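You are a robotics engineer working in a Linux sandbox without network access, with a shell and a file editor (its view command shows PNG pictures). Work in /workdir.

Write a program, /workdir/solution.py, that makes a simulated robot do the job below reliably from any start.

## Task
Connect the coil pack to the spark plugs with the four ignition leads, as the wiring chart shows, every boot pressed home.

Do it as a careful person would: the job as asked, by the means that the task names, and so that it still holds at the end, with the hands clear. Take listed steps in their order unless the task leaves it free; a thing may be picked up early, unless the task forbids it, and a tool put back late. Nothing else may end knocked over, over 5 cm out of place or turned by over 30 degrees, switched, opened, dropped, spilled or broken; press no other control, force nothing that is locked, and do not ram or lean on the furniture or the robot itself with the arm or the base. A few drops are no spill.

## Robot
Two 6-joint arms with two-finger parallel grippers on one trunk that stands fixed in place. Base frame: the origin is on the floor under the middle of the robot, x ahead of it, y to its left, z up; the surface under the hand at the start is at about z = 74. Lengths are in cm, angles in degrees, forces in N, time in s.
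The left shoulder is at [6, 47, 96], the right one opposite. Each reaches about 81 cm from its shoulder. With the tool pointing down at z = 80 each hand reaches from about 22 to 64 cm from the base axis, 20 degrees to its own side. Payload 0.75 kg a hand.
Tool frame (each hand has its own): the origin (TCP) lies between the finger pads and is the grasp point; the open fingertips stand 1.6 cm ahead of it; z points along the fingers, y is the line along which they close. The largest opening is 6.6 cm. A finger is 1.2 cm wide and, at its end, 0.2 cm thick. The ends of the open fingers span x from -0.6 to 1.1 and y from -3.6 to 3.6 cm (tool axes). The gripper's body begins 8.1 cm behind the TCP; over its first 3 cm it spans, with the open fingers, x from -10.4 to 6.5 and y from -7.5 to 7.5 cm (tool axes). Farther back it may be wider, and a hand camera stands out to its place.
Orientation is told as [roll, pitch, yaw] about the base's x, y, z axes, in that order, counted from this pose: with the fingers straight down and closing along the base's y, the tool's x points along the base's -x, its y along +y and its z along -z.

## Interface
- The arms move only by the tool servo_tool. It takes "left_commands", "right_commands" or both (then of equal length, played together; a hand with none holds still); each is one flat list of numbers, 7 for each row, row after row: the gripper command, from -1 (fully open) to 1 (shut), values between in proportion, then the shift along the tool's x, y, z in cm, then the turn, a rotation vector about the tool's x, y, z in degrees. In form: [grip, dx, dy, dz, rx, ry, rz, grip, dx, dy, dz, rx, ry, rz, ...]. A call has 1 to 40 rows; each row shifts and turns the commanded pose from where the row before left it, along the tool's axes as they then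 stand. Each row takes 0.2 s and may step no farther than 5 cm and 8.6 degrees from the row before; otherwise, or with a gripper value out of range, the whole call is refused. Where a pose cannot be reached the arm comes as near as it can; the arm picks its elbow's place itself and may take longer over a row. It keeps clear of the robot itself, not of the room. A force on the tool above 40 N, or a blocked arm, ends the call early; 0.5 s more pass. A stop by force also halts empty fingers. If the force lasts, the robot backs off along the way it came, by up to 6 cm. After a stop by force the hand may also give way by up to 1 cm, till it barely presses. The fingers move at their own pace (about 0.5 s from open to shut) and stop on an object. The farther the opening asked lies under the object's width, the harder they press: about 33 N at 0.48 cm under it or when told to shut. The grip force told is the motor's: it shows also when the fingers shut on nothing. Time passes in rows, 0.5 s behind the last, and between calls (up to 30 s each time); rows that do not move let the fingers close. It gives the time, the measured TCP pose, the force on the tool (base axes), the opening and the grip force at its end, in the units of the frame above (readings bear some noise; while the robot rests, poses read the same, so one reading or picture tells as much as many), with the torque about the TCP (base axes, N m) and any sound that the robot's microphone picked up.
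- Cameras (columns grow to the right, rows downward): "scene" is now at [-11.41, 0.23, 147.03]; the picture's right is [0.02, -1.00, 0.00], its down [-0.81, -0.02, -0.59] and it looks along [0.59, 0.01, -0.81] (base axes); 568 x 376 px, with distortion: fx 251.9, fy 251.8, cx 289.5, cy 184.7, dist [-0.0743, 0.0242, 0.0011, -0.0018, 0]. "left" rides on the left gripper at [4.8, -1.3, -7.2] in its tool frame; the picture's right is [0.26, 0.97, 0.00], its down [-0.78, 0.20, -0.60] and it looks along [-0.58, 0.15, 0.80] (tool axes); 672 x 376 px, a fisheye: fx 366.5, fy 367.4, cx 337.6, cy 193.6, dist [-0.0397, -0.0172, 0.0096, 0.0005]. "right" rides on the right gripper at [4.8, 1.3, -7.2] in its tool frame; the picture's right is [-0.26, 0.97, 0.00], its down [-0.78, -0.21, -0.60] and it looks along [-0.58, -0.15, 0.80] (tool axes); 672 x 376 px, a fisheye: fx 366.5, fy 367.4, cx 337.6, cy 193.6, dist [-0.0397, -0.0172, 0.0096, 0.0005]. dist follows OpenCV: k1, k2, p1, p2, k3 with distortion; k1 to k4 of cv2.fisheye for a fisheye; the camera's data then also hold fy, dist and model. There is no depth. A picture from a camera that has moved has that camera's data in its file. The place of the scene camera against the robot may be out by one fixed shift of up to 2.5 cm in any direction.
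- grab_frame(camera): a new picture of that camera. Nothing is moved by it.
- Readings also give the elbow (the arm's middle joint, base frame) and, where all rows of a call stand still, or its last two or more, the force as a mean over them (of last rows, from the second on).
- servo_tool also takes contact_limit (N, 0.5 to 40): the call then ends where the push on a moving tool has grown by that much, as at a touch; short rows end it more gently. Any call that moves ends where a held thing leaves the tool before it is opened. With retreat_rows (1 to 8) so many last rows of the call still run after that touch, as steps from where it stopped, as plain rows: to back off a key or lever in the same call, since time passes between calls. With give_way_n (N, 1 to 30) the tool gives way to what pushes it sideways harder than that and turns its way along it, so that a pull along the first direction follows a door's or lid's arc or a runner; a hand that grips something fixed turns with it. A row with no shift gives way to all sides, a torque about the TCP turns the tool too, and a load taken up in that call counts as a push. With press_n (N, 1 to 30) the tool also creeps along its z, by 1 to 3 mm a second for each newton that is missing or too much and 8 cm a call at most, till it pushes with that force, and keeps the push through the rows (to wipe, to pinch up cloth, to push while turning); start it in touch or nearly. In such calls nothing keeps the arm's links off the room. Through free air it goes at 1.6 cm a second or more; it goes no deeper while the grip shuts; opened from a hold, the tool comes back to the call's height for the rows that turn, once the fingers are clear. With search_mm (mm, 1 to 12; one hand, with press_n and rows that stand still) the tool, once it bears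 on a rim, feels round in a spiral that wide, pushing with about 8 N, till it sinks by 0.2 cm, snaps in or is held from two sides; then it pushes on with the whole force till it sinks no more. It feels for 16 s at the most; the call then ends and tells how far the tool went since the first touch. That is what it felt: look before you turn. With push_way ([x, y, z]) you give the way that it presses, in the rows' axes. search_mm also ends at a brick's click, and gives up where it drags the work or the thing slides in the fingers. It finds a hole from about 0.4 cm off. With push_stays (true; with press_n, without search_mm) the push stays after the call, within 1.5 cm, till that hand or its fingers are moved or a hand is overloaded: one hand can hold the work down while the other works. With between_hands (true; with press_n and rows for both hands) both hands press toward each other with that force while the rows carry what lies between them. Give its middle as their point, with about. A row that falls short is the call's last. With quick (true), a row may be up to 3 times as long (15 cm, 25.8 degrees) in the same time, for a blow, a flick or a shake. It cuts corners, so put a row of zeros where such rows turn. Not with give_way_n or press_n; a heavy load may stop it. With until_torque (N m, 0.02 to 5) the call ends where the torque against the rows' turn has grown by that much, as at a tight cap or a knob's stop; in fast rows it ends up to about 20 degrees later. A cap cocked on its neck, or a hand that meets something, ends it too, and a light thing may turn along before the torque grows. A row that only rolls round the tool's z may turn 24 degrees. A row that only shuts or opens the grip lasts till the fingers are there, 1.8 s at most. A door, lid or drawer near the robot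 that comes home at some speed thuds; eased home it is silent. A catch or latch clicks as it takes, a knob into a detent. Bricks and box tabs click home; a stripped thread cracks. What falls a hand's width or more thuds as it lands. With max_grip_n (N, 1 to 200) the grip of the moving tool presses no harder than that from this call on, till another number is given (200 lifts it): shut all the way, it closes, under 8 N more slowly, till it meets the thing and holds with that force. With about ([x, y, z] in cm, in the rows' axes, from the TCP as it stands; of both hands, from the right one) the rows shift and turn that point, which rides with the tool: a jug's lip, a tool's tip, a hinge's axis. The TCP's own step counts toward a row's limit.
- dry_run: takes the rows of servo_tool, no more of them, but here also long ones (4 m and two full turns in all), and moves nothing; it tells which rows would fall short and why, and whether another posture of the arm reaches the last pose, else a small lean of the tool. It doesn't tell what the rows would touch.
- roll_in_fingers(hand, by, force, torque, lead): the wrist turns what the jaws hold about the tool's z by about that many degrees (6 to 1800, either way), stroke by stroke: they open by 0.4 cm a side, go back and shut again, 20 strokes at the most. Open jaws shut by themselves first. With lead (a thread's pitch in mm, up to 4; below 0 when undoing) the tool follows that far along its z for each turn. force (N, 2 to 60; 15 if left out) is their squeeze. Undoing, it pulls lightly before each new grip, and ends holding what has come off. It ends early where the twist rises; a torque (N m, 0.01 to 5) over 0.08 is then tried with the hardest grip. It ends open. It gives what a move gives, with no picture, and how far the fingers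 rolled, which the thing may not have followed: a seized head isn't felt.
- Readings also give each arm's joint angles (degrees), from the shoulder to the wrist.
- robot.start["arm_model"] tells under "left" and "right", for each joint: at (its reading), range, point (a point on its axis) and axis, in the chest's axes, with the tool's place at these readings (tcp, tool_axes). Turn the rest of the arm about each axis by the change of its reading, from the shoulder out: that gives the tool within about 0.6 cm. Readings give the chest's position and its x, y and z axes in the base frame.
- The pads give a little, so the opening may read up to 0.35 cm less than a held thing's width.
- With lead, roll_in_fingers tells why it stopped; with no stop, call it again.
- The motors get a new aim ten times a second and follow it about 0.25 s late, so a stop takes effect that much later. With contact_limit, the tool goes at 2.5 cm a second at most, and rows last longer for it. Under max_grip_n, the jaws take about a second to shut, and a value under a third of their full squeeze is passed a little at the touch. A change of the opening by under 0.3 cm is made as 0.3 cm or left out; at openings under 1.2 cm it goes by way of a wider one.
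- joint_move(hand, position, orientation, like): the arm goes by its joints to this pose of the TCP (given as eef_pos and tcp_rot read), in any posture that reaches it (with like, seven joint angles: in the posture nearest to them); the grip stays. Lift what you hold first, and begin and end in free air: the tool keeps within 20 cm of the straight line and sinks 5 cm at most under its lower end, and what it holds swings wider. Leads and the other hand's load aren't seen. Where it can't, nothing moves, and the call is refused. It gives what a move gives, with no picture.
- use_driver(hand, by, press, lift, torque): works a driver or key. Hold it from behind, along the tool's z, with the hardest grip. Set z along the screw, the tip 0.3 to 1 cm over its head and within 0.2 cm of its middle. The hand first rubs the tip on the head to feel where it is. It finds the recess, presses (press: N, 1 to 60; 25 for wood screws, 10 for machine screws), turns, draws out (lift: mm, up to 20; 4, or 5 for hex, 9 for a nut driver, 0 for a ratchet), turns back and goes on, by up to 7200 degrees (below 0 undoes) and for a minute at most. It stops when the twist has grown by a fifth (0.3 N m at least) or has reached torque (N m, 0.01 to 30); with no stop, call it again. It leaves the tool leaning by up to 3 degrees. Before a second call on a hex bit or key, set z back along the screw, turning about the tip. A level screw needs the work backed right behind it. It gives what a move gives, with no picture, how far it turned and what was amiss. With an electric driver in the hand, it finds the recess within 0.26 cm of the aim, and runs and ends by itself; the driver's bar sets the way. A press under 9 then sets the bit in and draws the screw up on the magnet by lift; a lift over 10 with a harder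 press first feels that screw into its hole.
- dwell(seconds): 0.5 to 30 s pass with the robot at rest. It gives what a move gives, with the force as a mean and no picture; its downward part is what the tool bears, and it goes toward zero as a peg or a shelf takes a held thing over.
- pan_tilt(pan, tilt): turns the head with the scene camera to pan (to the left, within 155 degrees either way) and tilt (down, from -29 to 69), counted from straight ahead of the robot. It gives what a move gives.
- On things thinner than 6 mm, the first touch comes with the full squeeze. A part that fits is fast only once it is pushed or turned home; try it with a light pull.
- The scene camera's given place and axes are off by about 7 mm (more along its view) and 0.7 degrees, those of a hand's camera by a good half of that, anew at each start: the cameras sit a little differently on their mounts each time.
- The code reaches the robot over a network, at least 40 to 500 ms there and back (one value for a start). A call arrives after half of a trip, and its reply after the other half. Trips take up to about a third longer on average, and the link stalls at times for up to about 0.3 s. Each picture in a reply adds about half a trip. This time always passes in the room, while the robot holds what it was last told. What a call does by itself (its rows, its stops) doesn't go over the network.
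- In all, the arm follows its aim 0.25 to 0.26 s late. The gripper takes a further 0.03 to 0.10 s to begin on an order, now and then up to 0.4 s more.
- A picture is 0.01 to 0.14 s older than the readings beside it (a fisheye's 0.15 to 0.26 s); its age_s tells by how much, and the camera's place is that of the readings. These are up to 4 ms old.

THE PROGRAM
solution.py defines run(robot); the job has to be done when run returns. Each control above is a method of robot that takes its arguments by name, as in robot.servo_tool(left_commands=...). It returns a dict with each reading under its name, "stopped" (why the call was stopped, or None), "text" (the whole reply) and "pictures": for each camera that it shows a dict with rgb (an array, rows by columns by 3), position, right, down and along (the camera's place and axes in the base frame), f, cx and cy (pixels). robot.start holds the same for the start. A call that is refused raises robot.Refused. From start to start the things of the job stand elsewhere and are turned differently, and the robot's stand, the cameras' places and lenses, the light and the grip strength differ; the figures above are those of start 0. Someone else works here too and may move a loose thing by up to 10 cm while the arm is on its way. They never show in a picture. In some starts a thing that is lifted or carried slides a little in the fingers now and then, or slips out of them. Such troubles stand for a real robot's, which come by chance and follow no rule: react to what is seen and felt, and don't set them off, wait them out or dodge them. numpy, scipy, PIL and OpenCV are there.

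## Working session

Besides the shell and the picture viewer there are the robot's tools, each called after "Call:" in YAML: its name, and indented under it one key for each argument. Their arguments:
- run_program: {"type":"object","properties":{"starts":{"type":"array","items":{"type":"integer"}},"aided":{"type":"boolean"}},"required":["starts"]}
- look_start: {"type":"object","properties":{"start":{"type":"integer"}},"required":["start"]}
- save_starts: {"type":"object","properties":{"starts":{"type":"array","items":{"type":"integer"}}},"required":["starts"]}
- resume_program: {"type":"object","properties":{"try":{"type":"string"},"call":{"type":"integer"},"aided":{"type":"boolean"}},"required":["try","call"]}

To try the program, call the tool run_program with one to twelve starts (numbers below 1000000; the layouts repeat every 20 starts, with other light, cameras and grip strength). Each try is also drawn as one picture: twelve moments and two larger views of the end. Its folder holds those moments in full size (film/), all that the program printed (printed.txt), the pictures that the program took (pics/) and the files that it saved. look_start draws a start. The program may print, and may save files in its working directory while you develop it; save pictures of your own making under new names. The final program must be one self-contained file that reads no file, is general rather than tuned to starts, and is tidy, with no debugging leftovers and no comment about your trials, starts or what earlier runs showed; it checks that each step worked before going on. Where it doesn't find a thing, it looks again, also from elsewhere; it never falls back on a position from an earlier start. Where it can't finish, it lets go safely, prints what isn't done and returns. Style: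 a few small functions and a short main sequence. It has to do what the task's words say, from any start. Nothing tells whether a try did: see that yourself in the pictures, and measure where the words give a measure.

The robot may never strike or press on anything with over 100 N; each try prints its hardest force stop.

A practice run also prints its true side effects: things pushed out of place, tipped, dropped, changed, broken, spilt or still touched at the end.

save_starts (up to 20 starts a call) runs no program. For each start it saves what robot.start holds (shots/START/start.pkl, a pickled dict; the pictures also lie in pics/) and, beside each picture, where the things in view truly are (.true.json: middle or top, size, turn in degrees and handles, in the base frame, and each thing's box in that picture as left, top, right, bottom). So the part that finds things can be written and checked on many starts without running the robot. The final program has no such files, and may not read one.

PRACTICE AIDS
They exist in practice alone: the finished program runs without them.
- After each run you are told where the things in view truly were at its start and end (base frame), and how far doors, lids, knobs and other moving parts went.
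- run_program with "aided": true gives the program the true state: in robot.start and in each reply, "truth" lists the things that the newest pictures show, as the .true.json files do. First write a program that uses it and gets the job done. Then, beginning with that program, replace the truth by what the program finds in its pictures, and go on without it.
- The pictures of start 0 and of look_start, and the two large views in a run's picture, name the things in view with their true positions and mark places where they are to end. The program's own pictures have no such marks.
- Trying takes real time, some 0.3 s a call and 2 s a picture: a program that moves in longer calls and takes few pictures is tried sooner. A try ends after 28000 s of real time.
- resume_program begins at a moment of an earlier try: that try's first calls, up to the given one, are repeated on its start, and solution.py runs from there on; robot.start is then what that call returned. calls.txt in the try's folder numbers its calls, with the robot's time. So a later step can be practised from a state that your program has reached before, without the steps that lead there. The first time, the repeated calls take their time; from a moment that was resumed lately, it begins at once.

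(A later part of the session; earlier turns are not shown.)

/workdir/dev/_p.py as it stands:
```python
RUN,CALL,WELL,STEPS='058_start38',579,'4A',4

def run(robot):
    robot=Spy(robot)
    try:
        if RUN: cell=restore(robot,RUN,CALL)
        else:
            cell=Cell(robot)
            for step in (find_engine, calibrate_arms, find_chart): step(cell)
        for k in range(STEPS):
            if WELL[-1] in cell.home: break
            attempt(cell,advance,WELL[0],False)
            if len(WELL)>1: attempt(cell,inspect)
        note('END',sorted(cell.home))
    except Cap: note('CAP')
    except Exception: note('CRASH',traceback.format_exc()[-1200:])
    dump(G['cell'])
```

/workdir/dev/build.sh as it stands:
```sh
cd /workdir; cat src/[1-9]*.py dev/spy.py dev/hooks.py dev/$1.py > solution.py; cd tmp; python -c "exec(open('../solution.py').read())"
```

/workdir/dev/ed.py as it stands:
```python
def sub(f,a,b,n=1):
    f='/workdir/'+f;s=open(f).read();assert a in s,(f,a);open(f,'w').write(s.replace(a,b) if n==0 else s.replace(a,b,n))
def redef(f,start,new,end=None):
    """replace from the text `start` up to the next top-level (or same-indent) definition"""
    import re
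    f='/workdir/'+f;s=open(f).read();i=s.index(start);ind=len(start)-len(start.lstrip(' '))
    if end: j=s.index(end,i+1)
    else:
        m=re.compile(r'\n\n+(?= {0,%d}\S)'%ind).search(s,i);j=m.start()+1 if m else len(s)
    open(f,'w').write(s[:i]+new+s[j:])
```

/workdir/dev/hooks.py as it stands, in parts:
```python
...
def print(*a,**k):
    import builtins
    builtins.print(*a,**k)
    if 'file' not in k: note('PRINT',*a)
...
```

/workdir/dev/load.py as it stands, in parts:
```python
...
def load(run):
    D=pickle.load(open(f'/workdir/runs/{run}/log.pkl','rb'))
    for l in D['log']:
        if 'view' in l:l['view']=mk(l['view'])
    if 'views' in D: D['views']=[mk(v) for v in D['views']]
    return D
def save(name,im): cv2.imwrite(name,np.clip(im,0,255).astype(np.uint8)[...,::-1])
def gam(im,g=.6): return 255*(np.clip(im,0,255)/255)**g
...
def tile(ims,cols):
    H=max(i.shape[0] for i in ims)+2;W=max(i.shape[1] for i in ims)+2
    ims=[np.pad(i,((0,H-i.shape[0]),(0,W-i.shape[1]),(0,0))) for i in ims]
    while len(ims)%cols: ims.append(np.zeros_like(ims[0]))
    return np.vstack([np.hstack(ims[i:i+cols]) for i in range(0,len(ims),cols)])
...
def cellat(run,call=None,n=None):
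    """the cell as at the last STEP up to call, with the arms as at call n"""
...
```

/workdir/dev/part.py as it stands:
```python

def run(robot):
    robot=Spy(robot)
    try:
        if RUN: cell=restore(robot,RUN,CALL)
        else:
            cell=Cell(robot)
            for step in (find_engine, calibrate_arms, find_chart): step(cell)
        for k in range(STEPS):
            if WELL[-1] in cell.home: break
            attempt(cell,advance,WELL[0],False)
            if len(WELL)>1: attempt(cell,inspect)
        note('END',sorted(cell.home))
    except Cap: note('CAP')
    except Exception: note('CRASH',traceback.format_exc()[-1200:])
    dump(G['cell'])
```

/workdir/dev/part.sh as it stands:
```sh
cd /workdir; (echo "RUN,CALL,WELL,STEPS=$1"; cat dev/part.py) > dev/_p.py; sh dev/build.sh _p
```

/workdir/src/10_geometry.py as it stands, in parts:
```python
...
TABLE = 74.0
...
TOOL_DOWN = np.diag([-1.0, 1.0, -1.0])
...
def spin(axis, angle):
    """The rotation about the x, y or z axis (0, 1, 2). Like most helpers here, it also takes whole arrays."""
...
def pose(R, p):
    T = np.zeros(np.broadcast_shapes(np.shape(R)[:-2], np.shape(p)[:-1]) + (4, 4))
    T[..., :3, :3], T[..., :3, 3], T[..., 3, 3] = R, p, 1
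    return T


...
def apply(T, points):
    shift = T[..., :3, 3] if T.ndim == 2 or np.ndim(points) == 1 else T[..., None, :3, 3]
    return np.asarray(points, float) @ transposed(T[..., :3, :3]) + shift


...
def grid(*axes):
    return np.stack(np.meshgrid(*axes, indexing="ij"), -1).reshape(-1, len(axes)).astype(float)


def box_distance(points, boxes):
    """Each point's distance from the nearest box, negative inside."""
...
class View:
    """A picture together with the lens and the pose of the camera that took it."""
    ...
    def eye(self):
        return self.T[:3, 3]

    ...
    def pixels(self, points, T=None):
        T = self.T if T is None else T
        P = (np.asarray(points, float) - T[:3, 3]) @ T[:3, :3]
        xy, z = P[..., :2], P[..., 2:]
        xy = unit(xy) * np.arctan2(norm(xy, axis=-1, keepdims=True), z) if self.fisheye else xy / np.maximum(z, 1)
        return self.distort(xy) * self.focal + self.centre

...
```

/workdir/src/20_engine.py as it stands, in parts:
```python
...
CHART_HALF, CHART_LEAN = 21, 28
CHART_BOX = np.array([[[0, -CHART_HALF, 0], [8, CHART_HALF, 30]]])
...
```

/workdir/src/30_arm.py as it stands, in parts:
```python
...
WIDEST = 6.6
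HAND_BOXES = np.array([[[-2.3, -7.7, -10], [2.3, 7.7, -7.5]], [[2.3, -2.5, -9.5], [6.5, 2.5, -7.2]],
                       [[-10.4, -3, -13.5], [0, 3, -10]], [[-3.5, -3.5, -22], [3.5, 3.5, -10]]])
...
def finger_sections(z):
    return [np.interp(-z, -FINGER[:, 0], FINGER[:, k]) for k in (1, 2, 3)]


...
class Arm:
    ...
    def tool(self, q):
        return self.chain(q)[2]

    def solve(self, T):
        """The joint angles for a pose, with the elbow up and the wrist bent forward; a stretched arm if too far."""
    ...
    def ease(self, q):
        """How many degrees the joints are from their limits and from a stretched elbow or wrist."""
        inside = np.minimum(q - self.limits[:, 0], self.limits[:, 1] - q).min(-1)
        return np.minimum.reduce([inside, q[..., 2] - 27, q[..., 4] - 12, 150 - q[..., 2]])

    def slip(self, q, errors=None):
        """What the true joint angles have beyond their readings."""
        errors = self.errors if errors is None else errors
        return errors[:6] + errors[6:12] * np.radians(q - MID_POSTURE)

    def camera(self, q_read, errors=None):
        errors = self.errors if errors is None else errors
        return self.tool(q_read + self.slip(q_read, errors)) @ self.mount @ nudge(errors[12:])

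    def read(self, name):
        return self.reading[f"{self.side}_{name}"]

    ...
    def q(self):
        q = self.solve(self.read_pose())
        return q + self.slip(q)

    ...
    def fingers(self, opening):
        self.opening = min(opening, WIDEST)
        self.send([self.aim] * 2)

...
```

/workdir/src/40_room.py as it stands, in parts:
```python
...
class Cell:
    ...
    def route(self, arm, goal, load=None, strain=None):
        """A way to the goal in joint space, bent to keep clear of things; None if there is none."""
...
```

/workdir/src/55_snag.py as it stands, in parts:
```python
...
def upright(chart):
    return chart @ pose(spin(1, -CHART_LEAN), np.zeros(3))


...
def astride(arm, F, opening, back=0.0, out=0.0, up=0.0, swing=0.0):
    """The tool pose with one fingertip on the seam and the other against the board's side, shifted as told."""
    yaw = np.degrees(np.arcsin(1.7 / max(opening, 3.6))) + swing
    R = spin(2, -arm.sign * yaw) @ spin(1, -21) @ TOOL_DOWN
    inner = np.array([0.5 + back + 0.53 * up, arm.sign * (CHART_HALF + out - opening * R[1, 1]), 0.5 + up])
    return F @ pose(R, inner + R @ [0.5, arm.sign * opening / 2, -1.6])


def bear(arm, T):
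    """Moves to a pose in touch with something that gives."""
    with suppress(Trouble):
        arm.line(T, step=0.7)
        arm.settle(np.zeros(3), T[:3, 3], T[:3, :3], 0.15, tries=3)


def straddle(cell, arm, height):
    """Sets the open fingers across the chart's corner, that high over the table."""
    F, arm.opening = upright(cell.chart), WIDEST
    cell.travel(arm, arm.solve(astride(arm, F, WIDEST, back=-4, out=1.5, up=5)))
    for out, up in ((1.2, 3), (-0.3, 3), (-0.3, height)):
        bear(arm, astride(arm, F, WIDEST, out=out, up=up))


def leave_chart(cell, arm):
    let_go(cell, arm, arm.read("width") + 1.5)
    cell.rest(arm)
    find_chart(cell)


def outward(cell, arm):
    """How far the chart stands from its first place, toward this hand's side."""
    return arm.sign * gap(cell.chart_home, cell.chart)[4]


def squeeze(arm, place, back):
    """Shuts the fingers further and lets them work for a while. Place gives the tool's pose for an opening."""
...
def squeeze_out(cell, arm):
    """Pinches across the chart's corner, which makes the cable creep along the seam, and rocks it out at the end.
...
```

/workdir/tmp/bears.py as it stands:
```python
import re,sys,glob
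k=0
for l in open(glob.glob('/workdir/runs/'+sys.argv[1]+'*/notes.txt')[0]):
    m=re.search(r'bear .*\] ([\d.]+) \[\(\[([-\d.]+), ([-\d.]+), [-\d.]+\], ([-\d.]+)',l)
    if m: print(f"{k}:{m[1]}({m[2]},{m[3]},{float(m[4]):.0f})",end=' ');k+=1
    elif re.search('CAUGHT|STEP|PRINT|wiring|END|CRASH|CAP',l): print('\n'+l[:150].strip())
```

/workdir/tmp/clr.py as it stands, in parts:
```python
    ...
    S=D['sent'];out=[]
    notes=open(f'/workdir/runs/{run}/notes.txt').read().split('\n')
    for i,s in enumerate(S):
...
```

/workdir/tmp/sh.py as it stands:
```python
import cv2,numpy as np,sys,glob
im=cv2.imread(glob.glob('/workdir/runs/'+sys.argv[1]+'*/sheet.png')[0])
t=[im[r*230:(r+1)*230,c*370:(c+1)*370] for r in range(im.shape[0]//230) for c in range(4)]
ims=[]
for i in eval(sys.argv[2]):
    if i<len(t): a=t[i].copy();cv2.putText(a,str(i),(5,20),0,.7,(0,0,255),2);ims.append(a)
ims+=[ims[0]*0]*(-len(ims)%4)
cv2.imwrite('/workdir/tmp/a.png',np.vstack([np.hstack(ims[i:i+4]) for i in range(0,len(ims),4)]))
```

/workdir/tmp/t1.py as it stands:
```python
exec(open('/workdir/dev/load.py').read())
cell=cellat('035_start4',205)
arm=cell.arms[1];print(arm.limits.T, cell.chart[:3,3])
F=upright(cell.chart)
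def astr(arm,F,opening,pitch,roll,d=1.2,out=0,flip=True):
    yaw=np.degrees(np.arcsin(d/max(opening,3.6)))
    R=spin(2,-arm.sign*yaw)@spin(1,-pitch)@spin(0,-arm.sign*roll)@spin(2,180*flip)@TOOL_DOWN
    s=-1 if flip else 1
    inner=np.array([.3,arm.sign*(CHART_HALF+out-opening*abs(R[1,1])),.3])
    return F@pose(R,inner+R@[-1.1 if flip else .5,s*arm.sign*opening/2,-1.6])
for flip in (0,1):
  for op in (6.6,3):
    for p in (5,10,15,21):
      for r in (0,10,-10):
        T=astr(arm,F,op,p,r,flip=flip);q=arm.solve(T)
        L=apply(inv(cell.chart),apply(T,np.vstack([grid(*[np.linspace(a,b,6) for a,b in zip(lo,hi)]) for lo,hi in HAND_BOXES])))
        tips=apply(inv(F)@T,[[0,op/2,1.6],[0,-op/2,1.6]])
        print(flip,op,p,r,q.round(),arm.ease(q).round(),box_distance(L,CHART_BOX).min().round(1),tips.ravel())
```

```bash
cd /workdir; sed -i "s/^cell=cellat/cell,D=cellat/" tmp/t1.py; python tmp/t1.py
```

```text
[[-168.  -97.    9. -168.  -98. -168.]
 [ 168.   63.  171.  168.  119.  168.]] [ 64.8  -13.53  74.  ]
0 6.6 5 0 [16. 59. 51. -1. 65. 14.] 4.0 -2.8 [ -0.19 -14.6    0.26   1.01 -21.09   0.26]
0 6.6 5 10 [12. 58. 55. 10. 60.  5.] 5.0 -3.1 [ -0.19 -14.72   0.26   1.09 -21.09  -0.89]
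0 6.6 5 -10 [ 20.  62.  45. -12.  71.  22.] 1.0 -2.2 [ -0.19 -14.68   0.26   0.89 -21.09   1.4 ]
0 6.6 10 0 [16. 55. 60. -3. 55. 16.] 8.0 -1.7 [ -0.18 -14.6    0.21   1.02 -21.09   0.21]
0 6.6 10 10 [13. 54. 63. 10. 51.  4.] 9.0 -2.0 [ -0.18 -14.73   0.21   1.19 -21.09  -0.92]
0 6.6 10 -10 [ 20.  57.  56. -14.  62.  25.] 6.0 -0.8 [ -0.18 -14.66   0.21   0.8  -21.09   1.34]
0 6.6 15 0 [17. 52. 68. -5. 46. 18.] 11.0 -0.4 [ -0.17 -14.6    0.17   1.03 -21.09   0.17]
0 6.6 15 10 [13. 52. 70. 11. 42.  3.] 11.0 -0.9 [ -0.17 -14.75   0.17   1.3  -21.09  -0.94]
0 6.6 15 -10 [ 21.  54.  64. -18.  53.  30.] 9.0 0.6 [ -0.17 -14.64   0.17   0.72 -21.09   1.28]
0 6.6 21 0 [18. 49. 75. -9. 36. 22.] 14.0 1.2 [ -0.16 -14.59   0.12   1.04 -21.08   0.12]
0 6.6 21 10 [13. 49. 77. 11. 32.  1.] 14.0 0.3 [ -0.16 -14.77   0.12   1.43 -21.08  -0.95]
0 6.6 21 -10 [ 22.  51.  72. -24.  44.  37.] 12.0 2.2 [ -0.16 -14.62   0.12   0.62 -21.08   1.19]
0 3 5 0 [14. 57. 56. -0. 62.  3.] 6.0 -2.6 [ -0.17 -18.34   0.26   0.83 -21.17   0.26]
0 3 5 10 [10. 57. 56. 11. 62. -6.] 6.0 -2.7 [ -0.17 -18.4    0.26   0.86 -21.17  -0.26]
0 3 5 -10 [ 18.  58.  54. -12.  65.  12.] 5.0 -2.0 [ -0.17 -18.37   0.26   0.77 -21.17   0.78]
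0 3 10 0 [14. 53. 64. -1. 53.  3.] 10.0 -1.4 [ -0.16 -18.34   0.21   0.84 -21.16   0.21]
0 3 10 10 [10. 54. 64. 13. 53. -9.] 9.0 -1.5 [ -0.16 -18.41   0.21   0.91 -21.16  -0.3 ]
0 3 10 -10 [ 18.  54.  63. -14.  55.  15.] 9.0 -0.7 [ -0.16 -18.35   0.21   0.74 -21.16   0.73]
0 3 15 0 [14. 50. 72. -1. 43.  4.] 13.0 -0.4 [ -0.16 -18.33   0.17   0.84 -21.16   0.17]
0 3 15 10 [ 10.  51.  71.  15.  44. -12.] 12.0 -0.7 [ -0.16 -18.42   0.17   0.96 -21.16  -0.33]
0 3 15 -10 [ 18.  51.  70. -16.  47.  18.] 12.0 0.6 [ -0.16 -18.33   0.17   0.7  -21.16   0.67]
0 3 21 0 [14. 47. 79. -2. 33.  5.] 16.0 1.1 [ -0.14 -18.33   0.12   0.86 -21.16   0.12]
0 3 21 10 [ 10.  48.  79.  19.  34. -17.] 15.0 0.5 [ -0.14 -18.43   0.12   1.02 -21.16  -0.37]
0 3 21 -10 [ 19.  48.  78. -21.  37.  25.] 15.0 2.1 [ -0.14 -18.31   0.12   0.67 -21.16   0.61]
1 6.6 5 0 [  16.   58.   54.   -1.   63. -165.] 3.0 -0.7 [  0.42 -21.2    0.2   -0.78 -14.71   0.2 ]
1 6.6 5 10 [  12.   57.   58.   10.   59. -175.] -7.0 -1.1 [  0.5  -21.2   -0.94  -0.78 -14.83   0.2 ]
1 6.6 5 -10 [  20.   60.   49.  -12.   70. -158.] 3.0 0.0 [  0.31 -21.2    1.35  -0.78 -14.79   0.2 ]
1 6.6 10 0 [  17.   54.   63.   -3.   54. -164.] 4.0 0.2 [  0.43 -21.2    0.11  -0.77 -14.71   0.11]
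1 6.6 10 10 [  13.   53.   66.   11.   50. -176.] -8.0 -0.5 [  0.61 -21.2   -1.02  -0.77 -14.84   0.11]
1 6.6 10 -10 [  20.   56.   58.  -15.   60. -154.] 7.0 1.0 [  0.22 -21.2    1.24  -0.77 -14.77   0.11]
1 6.6 15 0 [  17.   51.   70.   -5.   45. -162.] 6.0 1.0 [  0.46 -21.19   0.02  -0.74 -14.7    0.02]
1 6.6 15 10 [  13.   51.   72.   11.   41. -178.] -10.0 0.2 [  0.73 -21.19  -1.09  -0.74 -14.86   0.02]
1 6.6 15 -10 [  21.   53.   66.  -18.   52. -150.] 10.0 1.9 [  0.15 -21.19   1.12  -0.74 -14.75   0.02]
1 6.6 21 0 [  18.   48.   77.  -10.   35. -157.] 11.0 2.1 [  0.49 -21.19  -0.09  -0.71 -14.7   -0.09]
1 6.6 21 10 [  13.   48.   79.   11.   30. -179.] -11.0 1.1 [  0.88 -21.19  -1.16  -0.71 -14.87  -0.09]
1 6.6 21 -10 [  22.   50.   74.  -25.   43. -142.] 13.0 3.0 [  0.07 -21.19   0.98  -0.71 -14.72  -0.09]
1 3 5 0 [  14.   56.   59.   -0.   61. -177.] -9.0 -0.6 [  0.27 -21.37   0.2   -0.73 -18.54   0.2 ]
1 3 5 10 [ 10.  56.  59.  12.  61. 173.] -5.0 -0.9 [  0.29 -21.37  -0.31  -0.73 -18.59   0.2 ]
1 3 5 -10 [  18.   56.   57.  -12.   63. -168.] 0.0 -0.0 [  0.21 -21.37   0.72  -0.73 -18.56   0.2 ]
1 3 10 0 [  14.   52.   67.   -1.   51. -177.] -9.0 0.1 [  0.28 -21.36   0.11  -0.72 -18.53   0.11]
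1 3 10 10 [ 10.  53.  67.  13.  52. 171.] -3.0 -0.1 [  0.35 -21.36  -0.4   -0.72 -18.61   0.11]
1 3 10 -10 [  18.   53.   65.  -14.   54. -165.] 3.0 0.9 [  0.18 -21.36   0.62  -0.72 -18.55   0.11]
1 3 15 0 [  14.   49.   74.   -1.   42. -176.] -8.0 0.9 [  0.3  -21.35   0.02  -0.7  -18.53   0.02]
1 3 15 10 [ 10.  50.  73.  15.  43. 168.] 0.0 0.6 [  0.41 -21.35  -0.49  -0.7  -18.61   0.02]
1 3 15 -10 [  18.   50.   72.  -17.   45. -161.] 7.0 1.7 [  0.16 -21.35   0.52  -0.7  -18.52   0.02]
1 3 21 0 [  14.   47.   81.   -2.   32. -175.] -7.0 1.9 [  0.33 -21.34  -0.09  -0.67 -18.51  -0.09]
1 3 21 10 [ 10.  47.  81.  19.  33. 162.] 6.0 1.5 [  0.49 -21.34  -0.58  -0.67 -18.62  -0.09]
1 3 21 -10 [  19.   47.   80.  -22.   36. -154.] 14.0 2.8 [  0.14 -21.34   0.39  -0.67 -18.49  -0.09]
```

```bash
cd /workdir; cp -r src old/src7; cat > tmp/e.py <<'E'
exec(open('dev/ed.py').read())
f='src/55_snag.py'
redef(f,'def astride','''def astride(arm, F, opening, back=0.0, out=0.0, up=0.0, swing=0.0):
    """The tool pose with one fingertip in the seam and the other higher up against the board's side, shifted as told."""
    yaw, roll = np.degrees(np.arcsin(np.array([1.4, 0.9]) / max(opening, 3.4)))
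    R = spin(2, -arm.sign * (yaw + swing)) @ spin(1, -9) @ spin(0, arm.sign * roll) @ spin(2, 180) @ TOOL_DOWN
    inner = np.array([0.2 + back + 0.53 * up, arm.sign * (CHART_HALF + out + opening * R[1, 1]), 0.2 + up])
    return F @ pose(R, inner - R @ [1.1, arm.sign * opening / 2, 1.6])
''')
redef(f,'def squeeze(','''def squeeze(arm, place):
    """Seats the fingers anew, shuts them further and lets them work for a while. Place gives the tool's pose."""
    width = arm.read("width")
    with suppress(Trouble):
        arm.fingers(width + 0.6)
        bear(arm, place(width, 0.3))
        arm.fingers(width - 1.0 if width > 2.2 else 0)
    bear(arm, place(arm.read("width"), 0))
    arm.reading = arm.robot.dwell(seconds=8)
    return arm.read("width")
''')
redef(f,'def squeeze_out','''def squeeze_out(cell, arm):
    """Pinches across the chart's corner, which makes the cable creep along the seam and out of it.
    The chart springs inward as the cable comes out, so it is first drawn outward by the cable."""
    out = max(8 - outward(cell, arm), 0)
    place, widths = partial(astride, arm, upright(cell.chart), out=out, swing=0.7 * out), []
    straddle(cell, arm, 0)
    bear(arm, place(WIDEST))
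    while len(widths) < 7 or widths[-1] < widths[-7] - 0.1:
        widths.append(squeeze(arm, place))
    leave_chart(cell, arm)
''')
E
python tmp/e.py; cat > tmp/t1.py <<'E'
exec(open('/workdir/dev/load.py').read())
for run,call,k in (('035_start4',205,1),('035_start13',58,0)):
  cell,D=cellat(run,call)
  arm=cell.arms[k];print(cell.chart[:3,3])
  F=upright(cell.chart)
  for op,kw in ((6.6,dict(back=-4,out=1.5,up=5)),(6.6,dict(out=1.2,up=3)),(6.6,{}),(6.6,dict(out=8,swing=5.6)),(3,dict(out=8,swing=5.6)),(1,dict(out=8,swing=5.6)),(3,{})):
        T=astride(arm,F,op,**kw);q=arm.solve(T)
        L=apply(inv(cell.chart),apply(T,np.vstack([grid(*[np.linspace(a,b,6) for a,b in zip(lo,hi)]) for lo,hi in HAND_BOXES])))
        tips=apply(inv(F)@T,[[1.1,op/2,1.6],[1.1,-op/2,1.6]])
        print(op,q.round(),arm.ease(q).round(),box_distance(L,CHART_BOX).min().round(1),tips.ravel())
  print(cell.route(arm,arm.solve(astride(arm, F, WIDEST, back=-4, out=1.5, up=5))) is not None)
E
python tmp/t1.py
```

```text
[ 64.8  -13.53  74.  ]
6.6 [  19.   47.   66.  -11.   61. -160.] 8.0 4.1 [  0.1  -22.5    6.09  -1.15 -16.08   5.2 ]
6.6 [  18.   55.   54.  -11.   65. -162.] 6.0 0.6 [  3.04 -22.2    4.09   1.79 -15.78   3.2 ]
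6.6 [  19.   56.   58.  -12.   60. -159.] 7.0 0.6 [  1.45 -21.     1.09   0.2  -14.58   0.2 ]
6.6 [  11.   49.   72.  -10.   50. -172.] -4.0 1.2 [  2.07 -29.     1.09   0.2  -22.73   0.2 ]
3 [  11.   47.   79.  -19.   45. -177.] -9.0 2.5 [  1.54 -29.     0.98   0.2  -26.43   0.2 ]
1 [  10.   46.   81.  -20.   43. -177.] -9.0 3.1 [  0.65 -29.     0.46   0.2  -28.14   0.2 ]
3 [  20.   53.   65.  -19.   56. -165.] 3.0 1.1 [  1.28 -21.     0.98   0.2  -18.31   0.2 ]
True
[60.68  8.77 74.  ]
6.6 [  23.   47.   65.  -11.   60. -165.] 3.0 4.1 [-1.15 16.08  5.2   0.1  22.5   6.09]
6.6 [  22.   56.   53.  -10.   64. -167.] 1.0 0.6 [ 1.79 15.78  3.2   3.04 22.2   4.09]
6.6 [  24.   56.   58.  -11.   59. -164.] 4.0 0.6 [ 0.2  14.58  0.2   1.45 21.    1.09]
6.6 [  15.   51.   69.   -9.   51. -178.] -10.0 1.2 [ 0.2  22.73  0.2   2.07 29.    1.09]
3 [ 15.  48.  76. -18.  45. 176.] -8.0 2.5 [ 0.2  26.43  0.2   1.54 29.    0.98]
1 [ 14.  47.  78. -18.  43. 176.] -8.0 3.1 [ 0.2  28.14  0.2   0.65 29.    0.46]
3 [  24.   53.   65.  -19.   54. -170.] -2.0 1.1 [ 0.2  18.31  0.2   1.28 21.    0.98]
True
```

```bash
cd /workdir; cat > tmp/e.py <<'E'
exec(open('dev/ed.py').read())
f='src/55_snag.py'
redef(f,'def astride','''def astride(arm, F, opening, back=0.0, out=0.0, up=0.0, swing=0.0):
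    """The tool pose with one fingertip in the seam and the other higher up against the board's side, shifted as told."""
    yaw, roll = np.degrees(np.arcsin(np.array([1.5, 1.1]) / max(opening, 3.4)))
    R = spin(2, -arm.sign * (yaw + swing)) @ spin(1, 0.55 * roll - 21) @ spin(0, arm.sign * roll) @ TOOL_DOWN
    inner = np.array([0.2 + back + 0.53 * up, arm.sign * (CHART_HALF + out - opening * R[1, 1]), 0.3 + up])
    return F @ pose(R, inner + R @ [0.5, arm.sign * opening / 2, -1.6])
''')
E
python tmp/e.py; sed -i 's/\[\[1.1,op\/2,1.6\],\[1.1,-op\/2,1.6\]\]/[[-.5,op\/2,1.6],[-.5,-op\/2,1.6],[1.1,-arm.sign*op\/2,1.6]]/' tmp/t1.py; python tmp/t1.py
```

```text
[ 64.8  -13.53  74.  ]
6.6 [ 20.  44.  73. -17.  52.  25.] 19.0 4.3 [ -1.15 -16.09   5.3    0.04 -22.5    6.36  -2.65 -16.44   4.87]
6.6 [ 19.  51.  62. -16.  55.  23.] 12.0 0.7 [  1.79 -15.79   3.3    2.98 -22.2    4.36   0.29 -16.14   2.87]
6.6 [ 20.  53.  66. -18.  50.  27.] 10.0 0.7 [  0.2  -14.59   0.3    1.39 -21.     1.36  -1.3  -14.94  -0.13]
6.6 [ 12.  46.  79. -15.  40.  13.] 17.0 1.2 [  0.2  -22.74   0.3    2.01 -29.     1.36  -1.26 -23.24  -0.13]
3 [ 12.  46.  80. -25.  43.   7.] 17.0 1.3 [  0.2  -26.49   0.3    1.54 -29.     1.25  -1.14 -27.32   0.01]
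1 [ 12.  46.  82. -25.  41.   8.] 17.0 1.8 [  0.2  -28.16   0.3    0.65 -29.     0.62  -1.14 -28.99   0.01]
3 [ 21.  53.  65. -24.  54.  18.] 10.0 0.5 [  0.2  -18.37   0.3    1.29 -21.     1.25  -1.21 -19.07   0.01]
True
[60.68  8.77 74.  ]
6.6 [ 24.  44.  73. -16.  51.  19.] 19.0 4.3 [ 0.04 22.5   6.36 -1.15 16.09  5.3  -2.65 16.44  4.87]
6.6 [ 23.  52.  62. -15.  54.  17.] 11.0 0.7 [ 2.98 22.2   4.36  1.79 15.79  3.3   0.29 16.14  2.87]
6.6 [ 25.  53.  66. -16.  49.  21.] 10.0 0.7 [ 1.39 21.    1.36  0.2  14.59  0.3  -1.3  14.94 -0.13]
6.6 [ 15.  48.  76. -13.  41.   6.] 15.0 1.2 [ 2.01 29.    1.36  0.2  22.74  0.3  -1.26 23.24 -0.13]
3 [ 16.  47.  77. -23.  42.   0.] 16.0 1.3 [ 1.54 29.    1.25  0.2  26.49  0.3  -1.14 27.32  0.01]
1 [ 15.  47.  80. -23.  40.   0.] 16.0 1.8 [ 0.65 29.    0.62  0.2  28.16  0.3  -1.14 28.99  0.01]
3 [ 25.  53.  65. -24.  52.  13.] 10.0 0.5 [ 1.29 21.    1.25  0.2  18.37  0.3  -1.21 19.07  0.01]
True
```

```bash
cd /workdir; sed -i 's/np.array(\[1.5, 1.1\])/np.array([1.35, 0.95])/' src/55_snag.py; sh dev/part.sh "'035_start4',205,'3',1"
```

```text
(no output)
```

Call:
resume_program:
  try: "035_start4"
  call: 205
  aided: true

```text
start 4: the program ran to its end; ended at 914 s after 248 calls; force stops 0; side effects: none; picture: runs/062_start4/film.png
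truly, at the start (base frame, cm): blue ignition lead middle [57.9, 30.0, 74.6]; long black boot middle [44.9, 33.8, 75.3], turned -96.0 degrees; short grey boot middle [46.3, 28.8, 74.8], turned -96.0 degrees; blue ignition lead middle [59.2, 18.0, 74.6]; long black boot middle [45.9, 20.8, 75.3], turned -92.0 degrees; short grey boot middle [47.6, 16.0, 74.8], turned -92.0 degrees; blue ignition lead middle [57.4, -31.1, 74.8]; long black boot middle [44.3, -27.9, 75.3], turned -94.0 degrees; short grey boot middle [45.8, -32.8, 74.8], turned -93.0 degrees; blue ignition lead middle [45.3, -45.7, 74.6]; long black boot middle [32.3, -42.1, 75.3], turned -95.0 degrees; short grey boot middle [33.7, -47.0, 74.8], turned -95.0 degrees
truly, at the end (base frame, cm): blue ignition lead middle [46.9, -6.6, 92.4]; long black boot middle [53.0, -1.5, 80.2], turned -120.0 degrees; short grey boot middle [40.5, -10.4, 80.8], turned -118.0 degrees; blue ignition lead middle [59.2, 18.0, 74.6]; long black boot middle [45.9, 20.8, 75.3], turned -92.0 degrees; short grey boot middle [47.6, 16.0, 74.8], turned -92.0 degrees; blue ignition lead middle [55.0, -44.0, 74.9]; long black boot middle [41.7, -40.9, 75.1], turned -109.0 degrees; short grey boot middle [44.0, -43.5, 74.8], turned -96.0 degrees; blue ignition lead middle [44.9, -47.4, 74.6]; long black boot middle [32.3, -42.1, 75.3], turned -104.0 degrees; short grey boot middle [33.3, -46.9, 74.9], turned -104.0 degrees
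```

```bash
cd /workdir; python tmp/bears.py 062; python tmp/sh.py 062 "[2,3,5,7,9,11,13,15,17,19,21,23,27,31,35,39,45,51,57,63]"
```

```text
#205 t0 c1 STEP 3 False ['2', 'D']

#245 t546 c26  CAUGHT
0:6.61(74.3,-15.2,-97) 1:6.61(74.8,-14.8,-97) 2:6.54(74.5,-14.9,-97) 3:6.61(71.9,-20.4,-94) 4:6.61(72.3,-20.5,-93) 5:5.66(71.6,-22.0,-91) 6:6.31(71.7,-22.9,-90) 7:6.61(71.6,-24.1,-88) 8:5.32(70.4,-25.7,-86) 9:5.85(70.8,-25.5,-86) 10:4.37(70.6,-27.4,-86) 11:4.94(70.7,-27.6,-86) 12:3.5(70.5,-29.0,-86) 13:4.07(70.9,-29.8,-85) 14:2.51(70.9,-31.5,-85) 15:3.04(70.9,-31.6,-85) 16:1.56(70.9,-33.0,-85) 17:2.09(71.0,-33.5,-84) 18:0.61(70.6,-33.8,-85) 19:1.18(70.8,-33.8,-85) 20:0.57(70.2,-33.4,-87) 21:1.18(70.9,-32.6,-87) 22:0.57(70.5,-31.7,-87) 23:1.18(70.7,-31.6,-87) 24:0.57(70.5,-31.2,-87) 25:1.18(70.8,-31.1,-87) 26:0.57(70.6,-30.7,-89) 27:1.18(70.8,-30.6,-88) 28:0.61(70.4,-30.0,-90) 29:1.25(70.8,-29.6,-90) 30:0.61(70.3,-30.2,-89) 
#453 t914 c31 wiring {'1': 'B', '2': 'D', '3': 'C', '4': 'A'} 16 engine [53.04 -4.75] chart [ 60.89 -30.53] 1.0

#453 t914 c31 END ['2', 'D']
```

View /workdir/tmp/a.png

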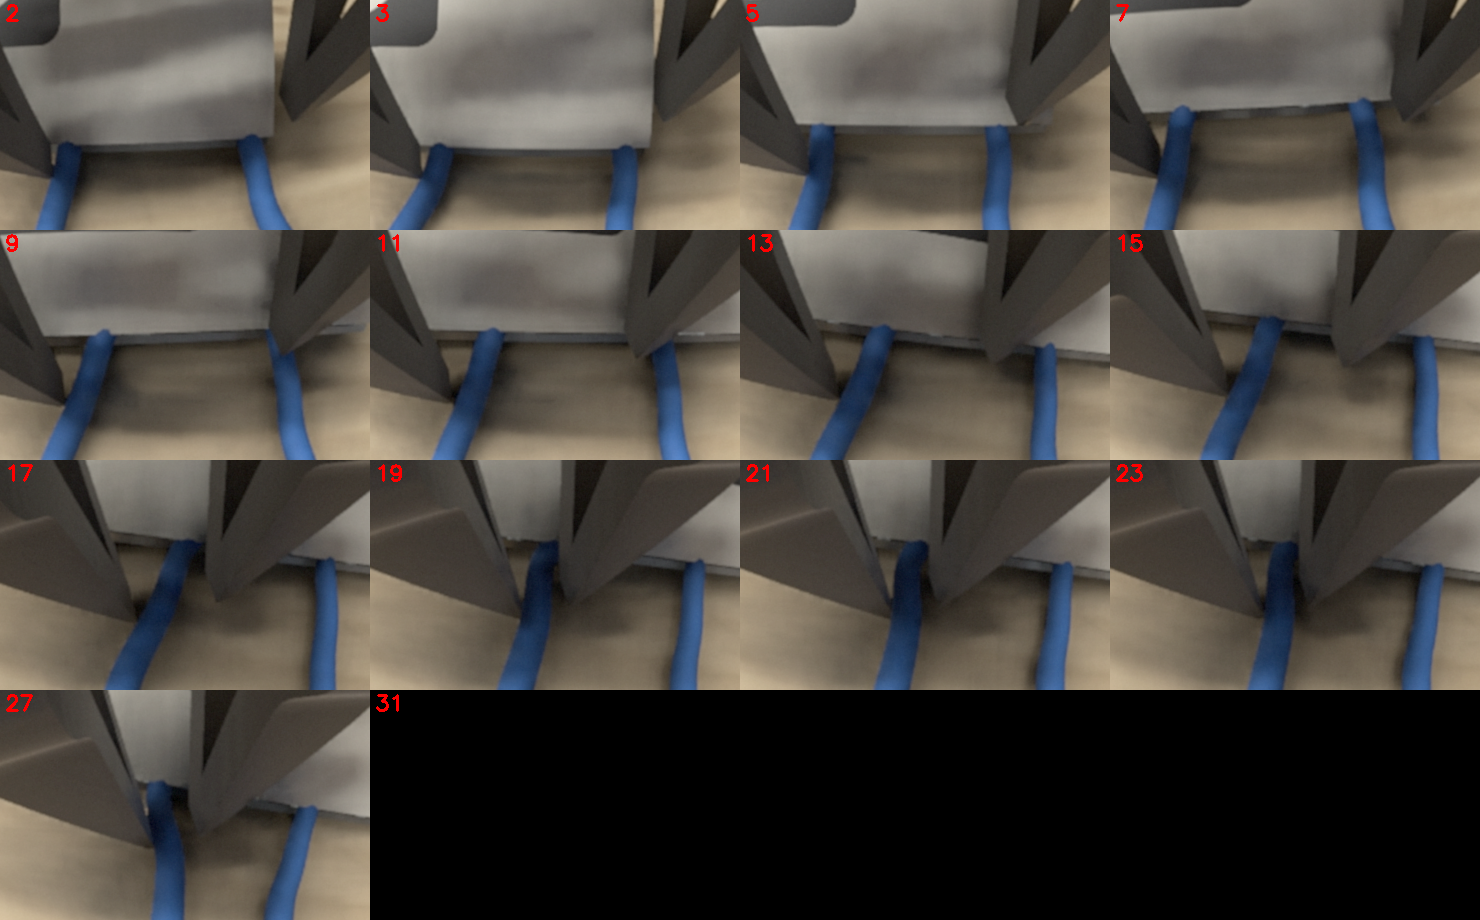

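```bash
cd /workdir; grep bear runs/062_start4/notes.txt | head -14 | cut -c1-150; echo; grep bear runs/051_start4/notes.txt | head -12 | cut -c1-150;  grep bear runs/051_start4/notes.txt | sed -n '28,37p' | cut -c1-150; echo; grep bear runs/056_start4/notes.txt | head -8 | cut -c1-150
```

```text
#251 t561 c27  bear [-0.27 -0.22 -0.49] [1.6, -0.1, -3.0] 6.61 [([74.3, -15.2, 87.5], -97.0, 1)]
#256 t566 c27  bear [ 0.03  0.09 -0.31] [14.1, 5.0, -4.1] 6.61 [([74.8, -14.8, 87.6], -97.0, 2)]
#261 t572 c27  bear [ 0.28 -0.25  0.47] [-0.9, -3.7, 11.9] 6.54 [([74.5, -14.9, 87.4], -97.0, 1)]
#266 t580 c27  bear [-0.07  1.93  0.41] [-1.4, 6.8, 10.0] 6.61 [([71.9, -20.4, 87.4], -94.0, 1)]
#272 t586 c27  bear [-0.03  1.75  0.37] [1.5, 6.1, 17.3] 6.61 [([72.3, -20.5, 87.4], -93.0, 1)]
#278 t593 c27  bear [-0.05  1.48  0.4 ] [-5.3, 4.7, 9.6] 5.66 [([71.6, -22.0, 87.5], -91.0, 1)]
#286 t610 c27  bear [-0.11  0.45 -0.11] [3.2, 3.8, -0.4] 6.31 [([71.7, -22.9, 87.5], -90.0, 1)]
#292 t624 c27  bear [ 0.08 -0.01 -0.09] [4.0, 1.5, -0.1] 6.61 [([71.6, -24.1, 87.5], -88.0, 1)]
#298 t630 c27  bear [-0.29  0.02 -0.18] [-14.3, -0.6, 7.5] 5.32 [([70.4, -25.7, 87.6], -86.0, 2)]
#304 t645 c27  bear [-0.06 -0.01 -0.09] [-20.9, -3.5, 12.7] 5.85 [([70.8, -25.5, 87.6], -86.0, 2)]
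#310 t651 c27  bear [-0.22 -0.19 -0.17] [-2.5, 1.1, -3.6] 4.37 [([70.6, -27.4, 87.7], -86.0, 3)]
#317 t666 c27  bear [-0.2  -0.26 -0.12] [-16.3, -6.2, 10.4] 4.94 [([70.7, -27.6, 87.6], -86.0, 2)]
#323 t673 c27  bear [-0.22 -0.03 -0.14] [-0.1, 1.0, -3.7] 3.5 [([70.5, -29.0, 87.6], -86.0, 2)]
#329 t686 c28  bear [-0.03 -0.02 -0.08] [-0.8, 0.0, 2.2] 4.07 [([70.9, -29.8, 87.6], -85.0, 2)]

#251 t550 c21  bear [-0.3  -0.03 -0.51] [3.0, -0.2, -4.5] 6.61 [([74.8, -15.3, 87.6], -97.0, 2)]
#256 t555 c21  bear [-0.14  0.02 -0.39] [12.9, 3.5, -3.4] 6.61 [([74.9, -15.0, 87.6], -97.0, 2)]
#261 t560 c21  bear [ 0.04 -0.08  0.02] [-5.7, -3.1, 4.4] 6.61 [([74.7, -15.1, 87.4], -97.0, 1)]
#266 t566 c21  bear [-0.24  0.63  0.02] [-4.7, 1.3, -0.5] 6.61 [([73.7, -16.8, 87.5], -95.0, 1)]
#271 t571 c21  bear [-0.28  0.84 -0.06] [-6.1, 2.3, 5.5] 6.61 [([72.7, -18.9, 87.5], -94.0, 1)]
#276 t577 c21  bear [-0.07  0.42  0.02] [2.5, 3.6, -2.1] 6.61 [([72.0, -21.6, 87.5], -91.0, 2)]
#283 t592 c21  bear [-0.06  0.12 -0.05] [-4.0, 0.8, 2.7] 5.78 [([71.6, -21.7, 87.5], -90.0, 1)]
#290 t602 c21  bear [-0.07  0.02  0.06] [0.8, 1.0, -0.6] 5.55 [([70.7, -21.4, 87.6], -89.0, 1)]
#297 t612 c21  bear [-0.08  0.09 -0.07] [4.9, 2.1, 3.6] 5.4 [([70.9, -21.6, 87.5], -89.0, 1)]
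#303 t621 c22  bear [-0.06  0.11 -0.05] [-1.2, 1.3, 3.2] 5.28 [([70.9, -21.5, 87.5], -89.0, 1)]
#310 t631 c22  bear [-0.05  0.09 -0.03] [-4.1, 1.8, 2.7] 5.17 [([70.9, -21.5, 87.5], -89.0, 1)]
#314 t638 c22  bear [-0.03  0.08 -0.04] [6.1, 0.6, 0.9] 5.05 [([70.9, -21.5, 87.5], -88.0, 1)]
#390 t760 c23  bear [0.01 0.06 0.  ] [-5.4, 0.1, 2.6] 3.5 [([70.6, -21.5, 87.5], -88.0, 1)]
#394 t767 c23  bear [0.01 0.02 0.02] [7.2, 1.0, 0.6] 3.38 [([70.6, -21.5, 87.5], -88.0, 1)]
#401 t777 c23  bear [-0.07  0.05 -0.06] [7.8, 2.7, -0.6] 3.27 [([70.5, -21.6, 87.4], -89.0, 1)]
#405 t784 c23  bear [-0.03  0.09 -0.06] [-0.8, -0.8, 3.9] 3.23 [([70.5, -21.6, 87.4], -89.0, 1)]
#408 t794 c24  bear [-0.01  0.1  -0.05] [-1.9, -0.4, 2.1] 3.23 [([70.5, -21.6, 87.4], -89.0, 1)]
#412 t806 c24  bear [-0.13  0.11 -0.01] [9.1, 0.3, -1.9] 3.15 [([70.2, -21.6, 87.4], -90.0, 0)]
#417 t819 c24  bear [0.07 0.06 0.01] [5.4, 1.6, 1.4] 2.81 [([70.6, -20.9, 87.4], -89.0, 0)]
#421 t831 c24  bear [-0.07  0.14  0.14] [2.6, 0.6, -1.6] 2.85 [([70.2, -21.1, 87.5], -90.0, 1)]
#425 t843 c24  bear [ 0.25 -0.03  0.06] [-2.1, 1.0, 7.3] 2.43 [([70.8, -20.8, 87.4], -88.0, 0)]
#431 t858 c24  bear [-0.01  0.11  0.12] [4.3, 3.0, 4.7] 2.39 [([70.2, -21.0, 87.4], -90.0, 0)]

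#251 t554 c24  bear [ 0.17 -0.14  0.12] [-7.9, -3.3, -0.5] 6.61 [([74.5, -15.2, 87.5], -97.0, 1)]
#256 t559 c25  bear [-0.4  -0.13 -0.57] [-5.3, -1.3, -2.2] 6.61 [([74.8, -15.0, 87.6], -97.0, 2)]
#261 t565 c25  bear [ 0.21 -0.38  0.32] [-11.5, -6.5, 17.6] 6.54 [([74.5, -14.9, 87.3], -97.0, 0)]
#266 t572 c25  bear [-0.09  1.85  0.32] [2.1, 7.2, 8.3] 6.61 [([72.1, -20.8, 87.4], -94.0, 1)]
#271 t577 c25  bear [-0.02  1.59  0.26] [-6.8, 3.7, 17.1] 6.61 [([72.8, -21.0, 87.3], -93.0, 0)]
#278 t593 c25  bear [-0.08  1.58  0.34] [10.7, 7.0, 8.3] 5.66 [([72.4, -21.0, 87.4], -93.0, 0)]
#284 t604 c25  bear [-0.07 -0.01 -0.07] [-12.3, -1.4, 3.2] 4.52 [([72.9, -21.3, 87.5], -94.0, 1)]
#291 t615 c25  bear [-0.28 -0.09 -0.26] [-6.5, 0.6, -1.6] 3.34 [([73.1, -21.6, 87.5], -93.0, 2)]
```

```bash
cd /workdir; ls runs/062_start4/pics | tail -120 | tr '\n' ' ' | cut -c1-1500; echo; f=$(ls runs/062_start4/pics/*right.json | tail -20 | head -1); cat $f | head -c 900
```

```text
245_scene.json 245_scene.png 248_right.json 248_right.png 251_right.json 251_right.png 254_right.json 254_right.png 258_right.json 258_right.png 261_right.json 261_right.png 264_right.json 264_right.png 268_right.json 268_right.png 271_right.json 271_right.png 275_right.json 275_right.png 278_right.json 278_right.png 281_right.json 281_right.png 284_right.json 284_right.png 288_right.json 288_right.png 294_right.json 294_right.png 299_right.json 299_right.png 304_right.json 304_right.png 310_right.json 310_right.png 316_right.json 316_right.png 322_right.json 322_right.png 331_right.json 331_right.png 337_right.json 337_right.png 343_right.json 343_right.png 350_right.json 350_right.png 356_right.json 356_right.png 363_right.json 363_right.png 369_right.json 369_right.png 376_right.json 376_right.png 382_right.json 382_right.png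 389_right.json 389_right.png 395_right.json 395_right.png 403_right.json 403_right.png 408_right.json 408_right.png 415_right.json 415_right.png 421_right.json 421_right.png 428_right.json 428_right.png 434_right.json 434_right.png 441_right.json 441_right.png 447_right.json 447_right.png 455_right.json 455_right.png 461_right.json 461_right.png 467_right.json 467_right.png 473_right.json 473_right.png 481_right.json 481_right.png 487_right.json 487_right.png 495_left.json 495_left.png 500_right.json 500_right.png 504_right.json 504_right.png 

{"position": [53.95, -40.29, 81.75], "right": [-0.0201, 0.9811, -0.1926], "down": [0.6122, 0.1644, 0.7735], "along": [0.7905, -0.1024, -0.6038], "f": 366.5, "cx": 337.6, "cy": 193.6, "fy": 367.4, "dist": [-0.0397, -0.0172, 0.0096, 0.0005], "model": "fisheye", "age_s": 0.171}
```

```bash
cd /workdir; cat > tmp/ov.py <<'E'
exec(open('/workdir/dev/load.py').read())
import json,re
run=sys.argv[1];idx=eval(sys.argv[2])
cell,D=cellat('035_start4',205) if 'start4' in run else cellat('035_start13',58)
side='right' if 'start4' in run else 'left';arm=cell.arms[side=='right']
B=[l for l in open(f'/workdir/runs/{run}/notes.txt') if ' bear ' in l]
files=sorted(glob.glob(f'/workdir/runs/{run}/pics/*_{side}.json'))
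n0=int(B[0].split()[0][1:]);nums=[int(os.path.basename(f).split('_')[0]) for f in files]
off=max(range(0,90),key=lambda o:sum(int(b.split()[0][1:])+o in nums for b in B[:4]));print(off)
first=nums.index(n0+off)
ims=[]
for i in idx:
    f=files[first+i];p=json.load(open(f));p['rgb']=cv2.imread(f[:-4]+'png')[...,::-1];v=View(p)
    qr=arm.solve(v.T@inv(arm.mount));v.T=arm.camera(qr);T=arm.tool(qr+arm.slip(qr))
    m=re.search(r'\] ([\d.]+) \[\(\[([-\d.]+), ([-\d.]+), [-\d.]+\], ([-\d.]+)',B[i]);w,x,y,yaw=map(float,m.groups())
    F=pose(spin(2,yaw+90),[x,y,TABLE])@pose(np.eye(3),[-9.9,0,0])
    S=3;im=cv2.resize(gam(v.rgb,.6).astype(np.uint8),None,fx=S,fy=S,interpolation=cv2.INTER_CUBIC)
    def ln(P,c): cv2.polylines(im,[((v.pixels(P)+.5)*S*16).astype(np.int32)],False,c,1,cv2.LINE_AA,4)
    s=arm.sign
    ln(apply(F,np.vstack([np.linspace([.2,s*10,.4],[.2,s*21,.4],12),np.linspace([.2,s*21,.4],[3.2,s*21,6],8)])),(255,0,0))
    for k in (-1,1):
        z=np.array([-3,-1.5,0,1.6]);x0,x1,_=finger_sections(z)
        ln(apply(T,np.vstack([np.c_[x0,[k*w/2]*4,z],np.c_[x1,[k*w/2]*4,z][::-1]])),(0,255,0))
    tips=apply(inv(F)@T,[[-.5,-s*w/2,1.6],[1.1,-s*w/2,1.6],[-.5,s*w/2,1.6]])
    print(i,w,tips.ravel())
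    ims.append(np.ascontiguousarray(im[::-1,::-1])[100*S:330*S,130*S:540*S][::1,::1])
save('/workdir/tmp/a.png',cv2.resize(tile(ims,2),None,fx=.7,fy=.7,interpolation=cv2.INTER_AREA))
E
python tmp/ov.py 062_start4 "[1,2,4,7,9,13]"
```

```text
33
1 6.61 [ -4.22 -22.24  10.7   -2.81 -22.64  11.34  -2.14 -16.01   9.99]
2 6.54 [  1.21 -15.92   2.78  -0.3  -16.2    2.35   2.15 -22.32   3.73]
4 6.61 [  1.23  -7.88   0.74  -0.3   -8.04   0.27   1.61 -14.42   1.65]
7 6.61 [ -0.71 -10.47   0.64  -2.23 -10.74   0.2    0.13 -16.94   1.69]
9 5.85 [  0.39 -10.48   0.22  -1.14 -10.62  -0.23   0.68 -16.26   1.08]
13 4.07 [ -0.25  -8.05   0.18  -1.78  -8.31  -0.19   0.21 -12.01   1.04]
```

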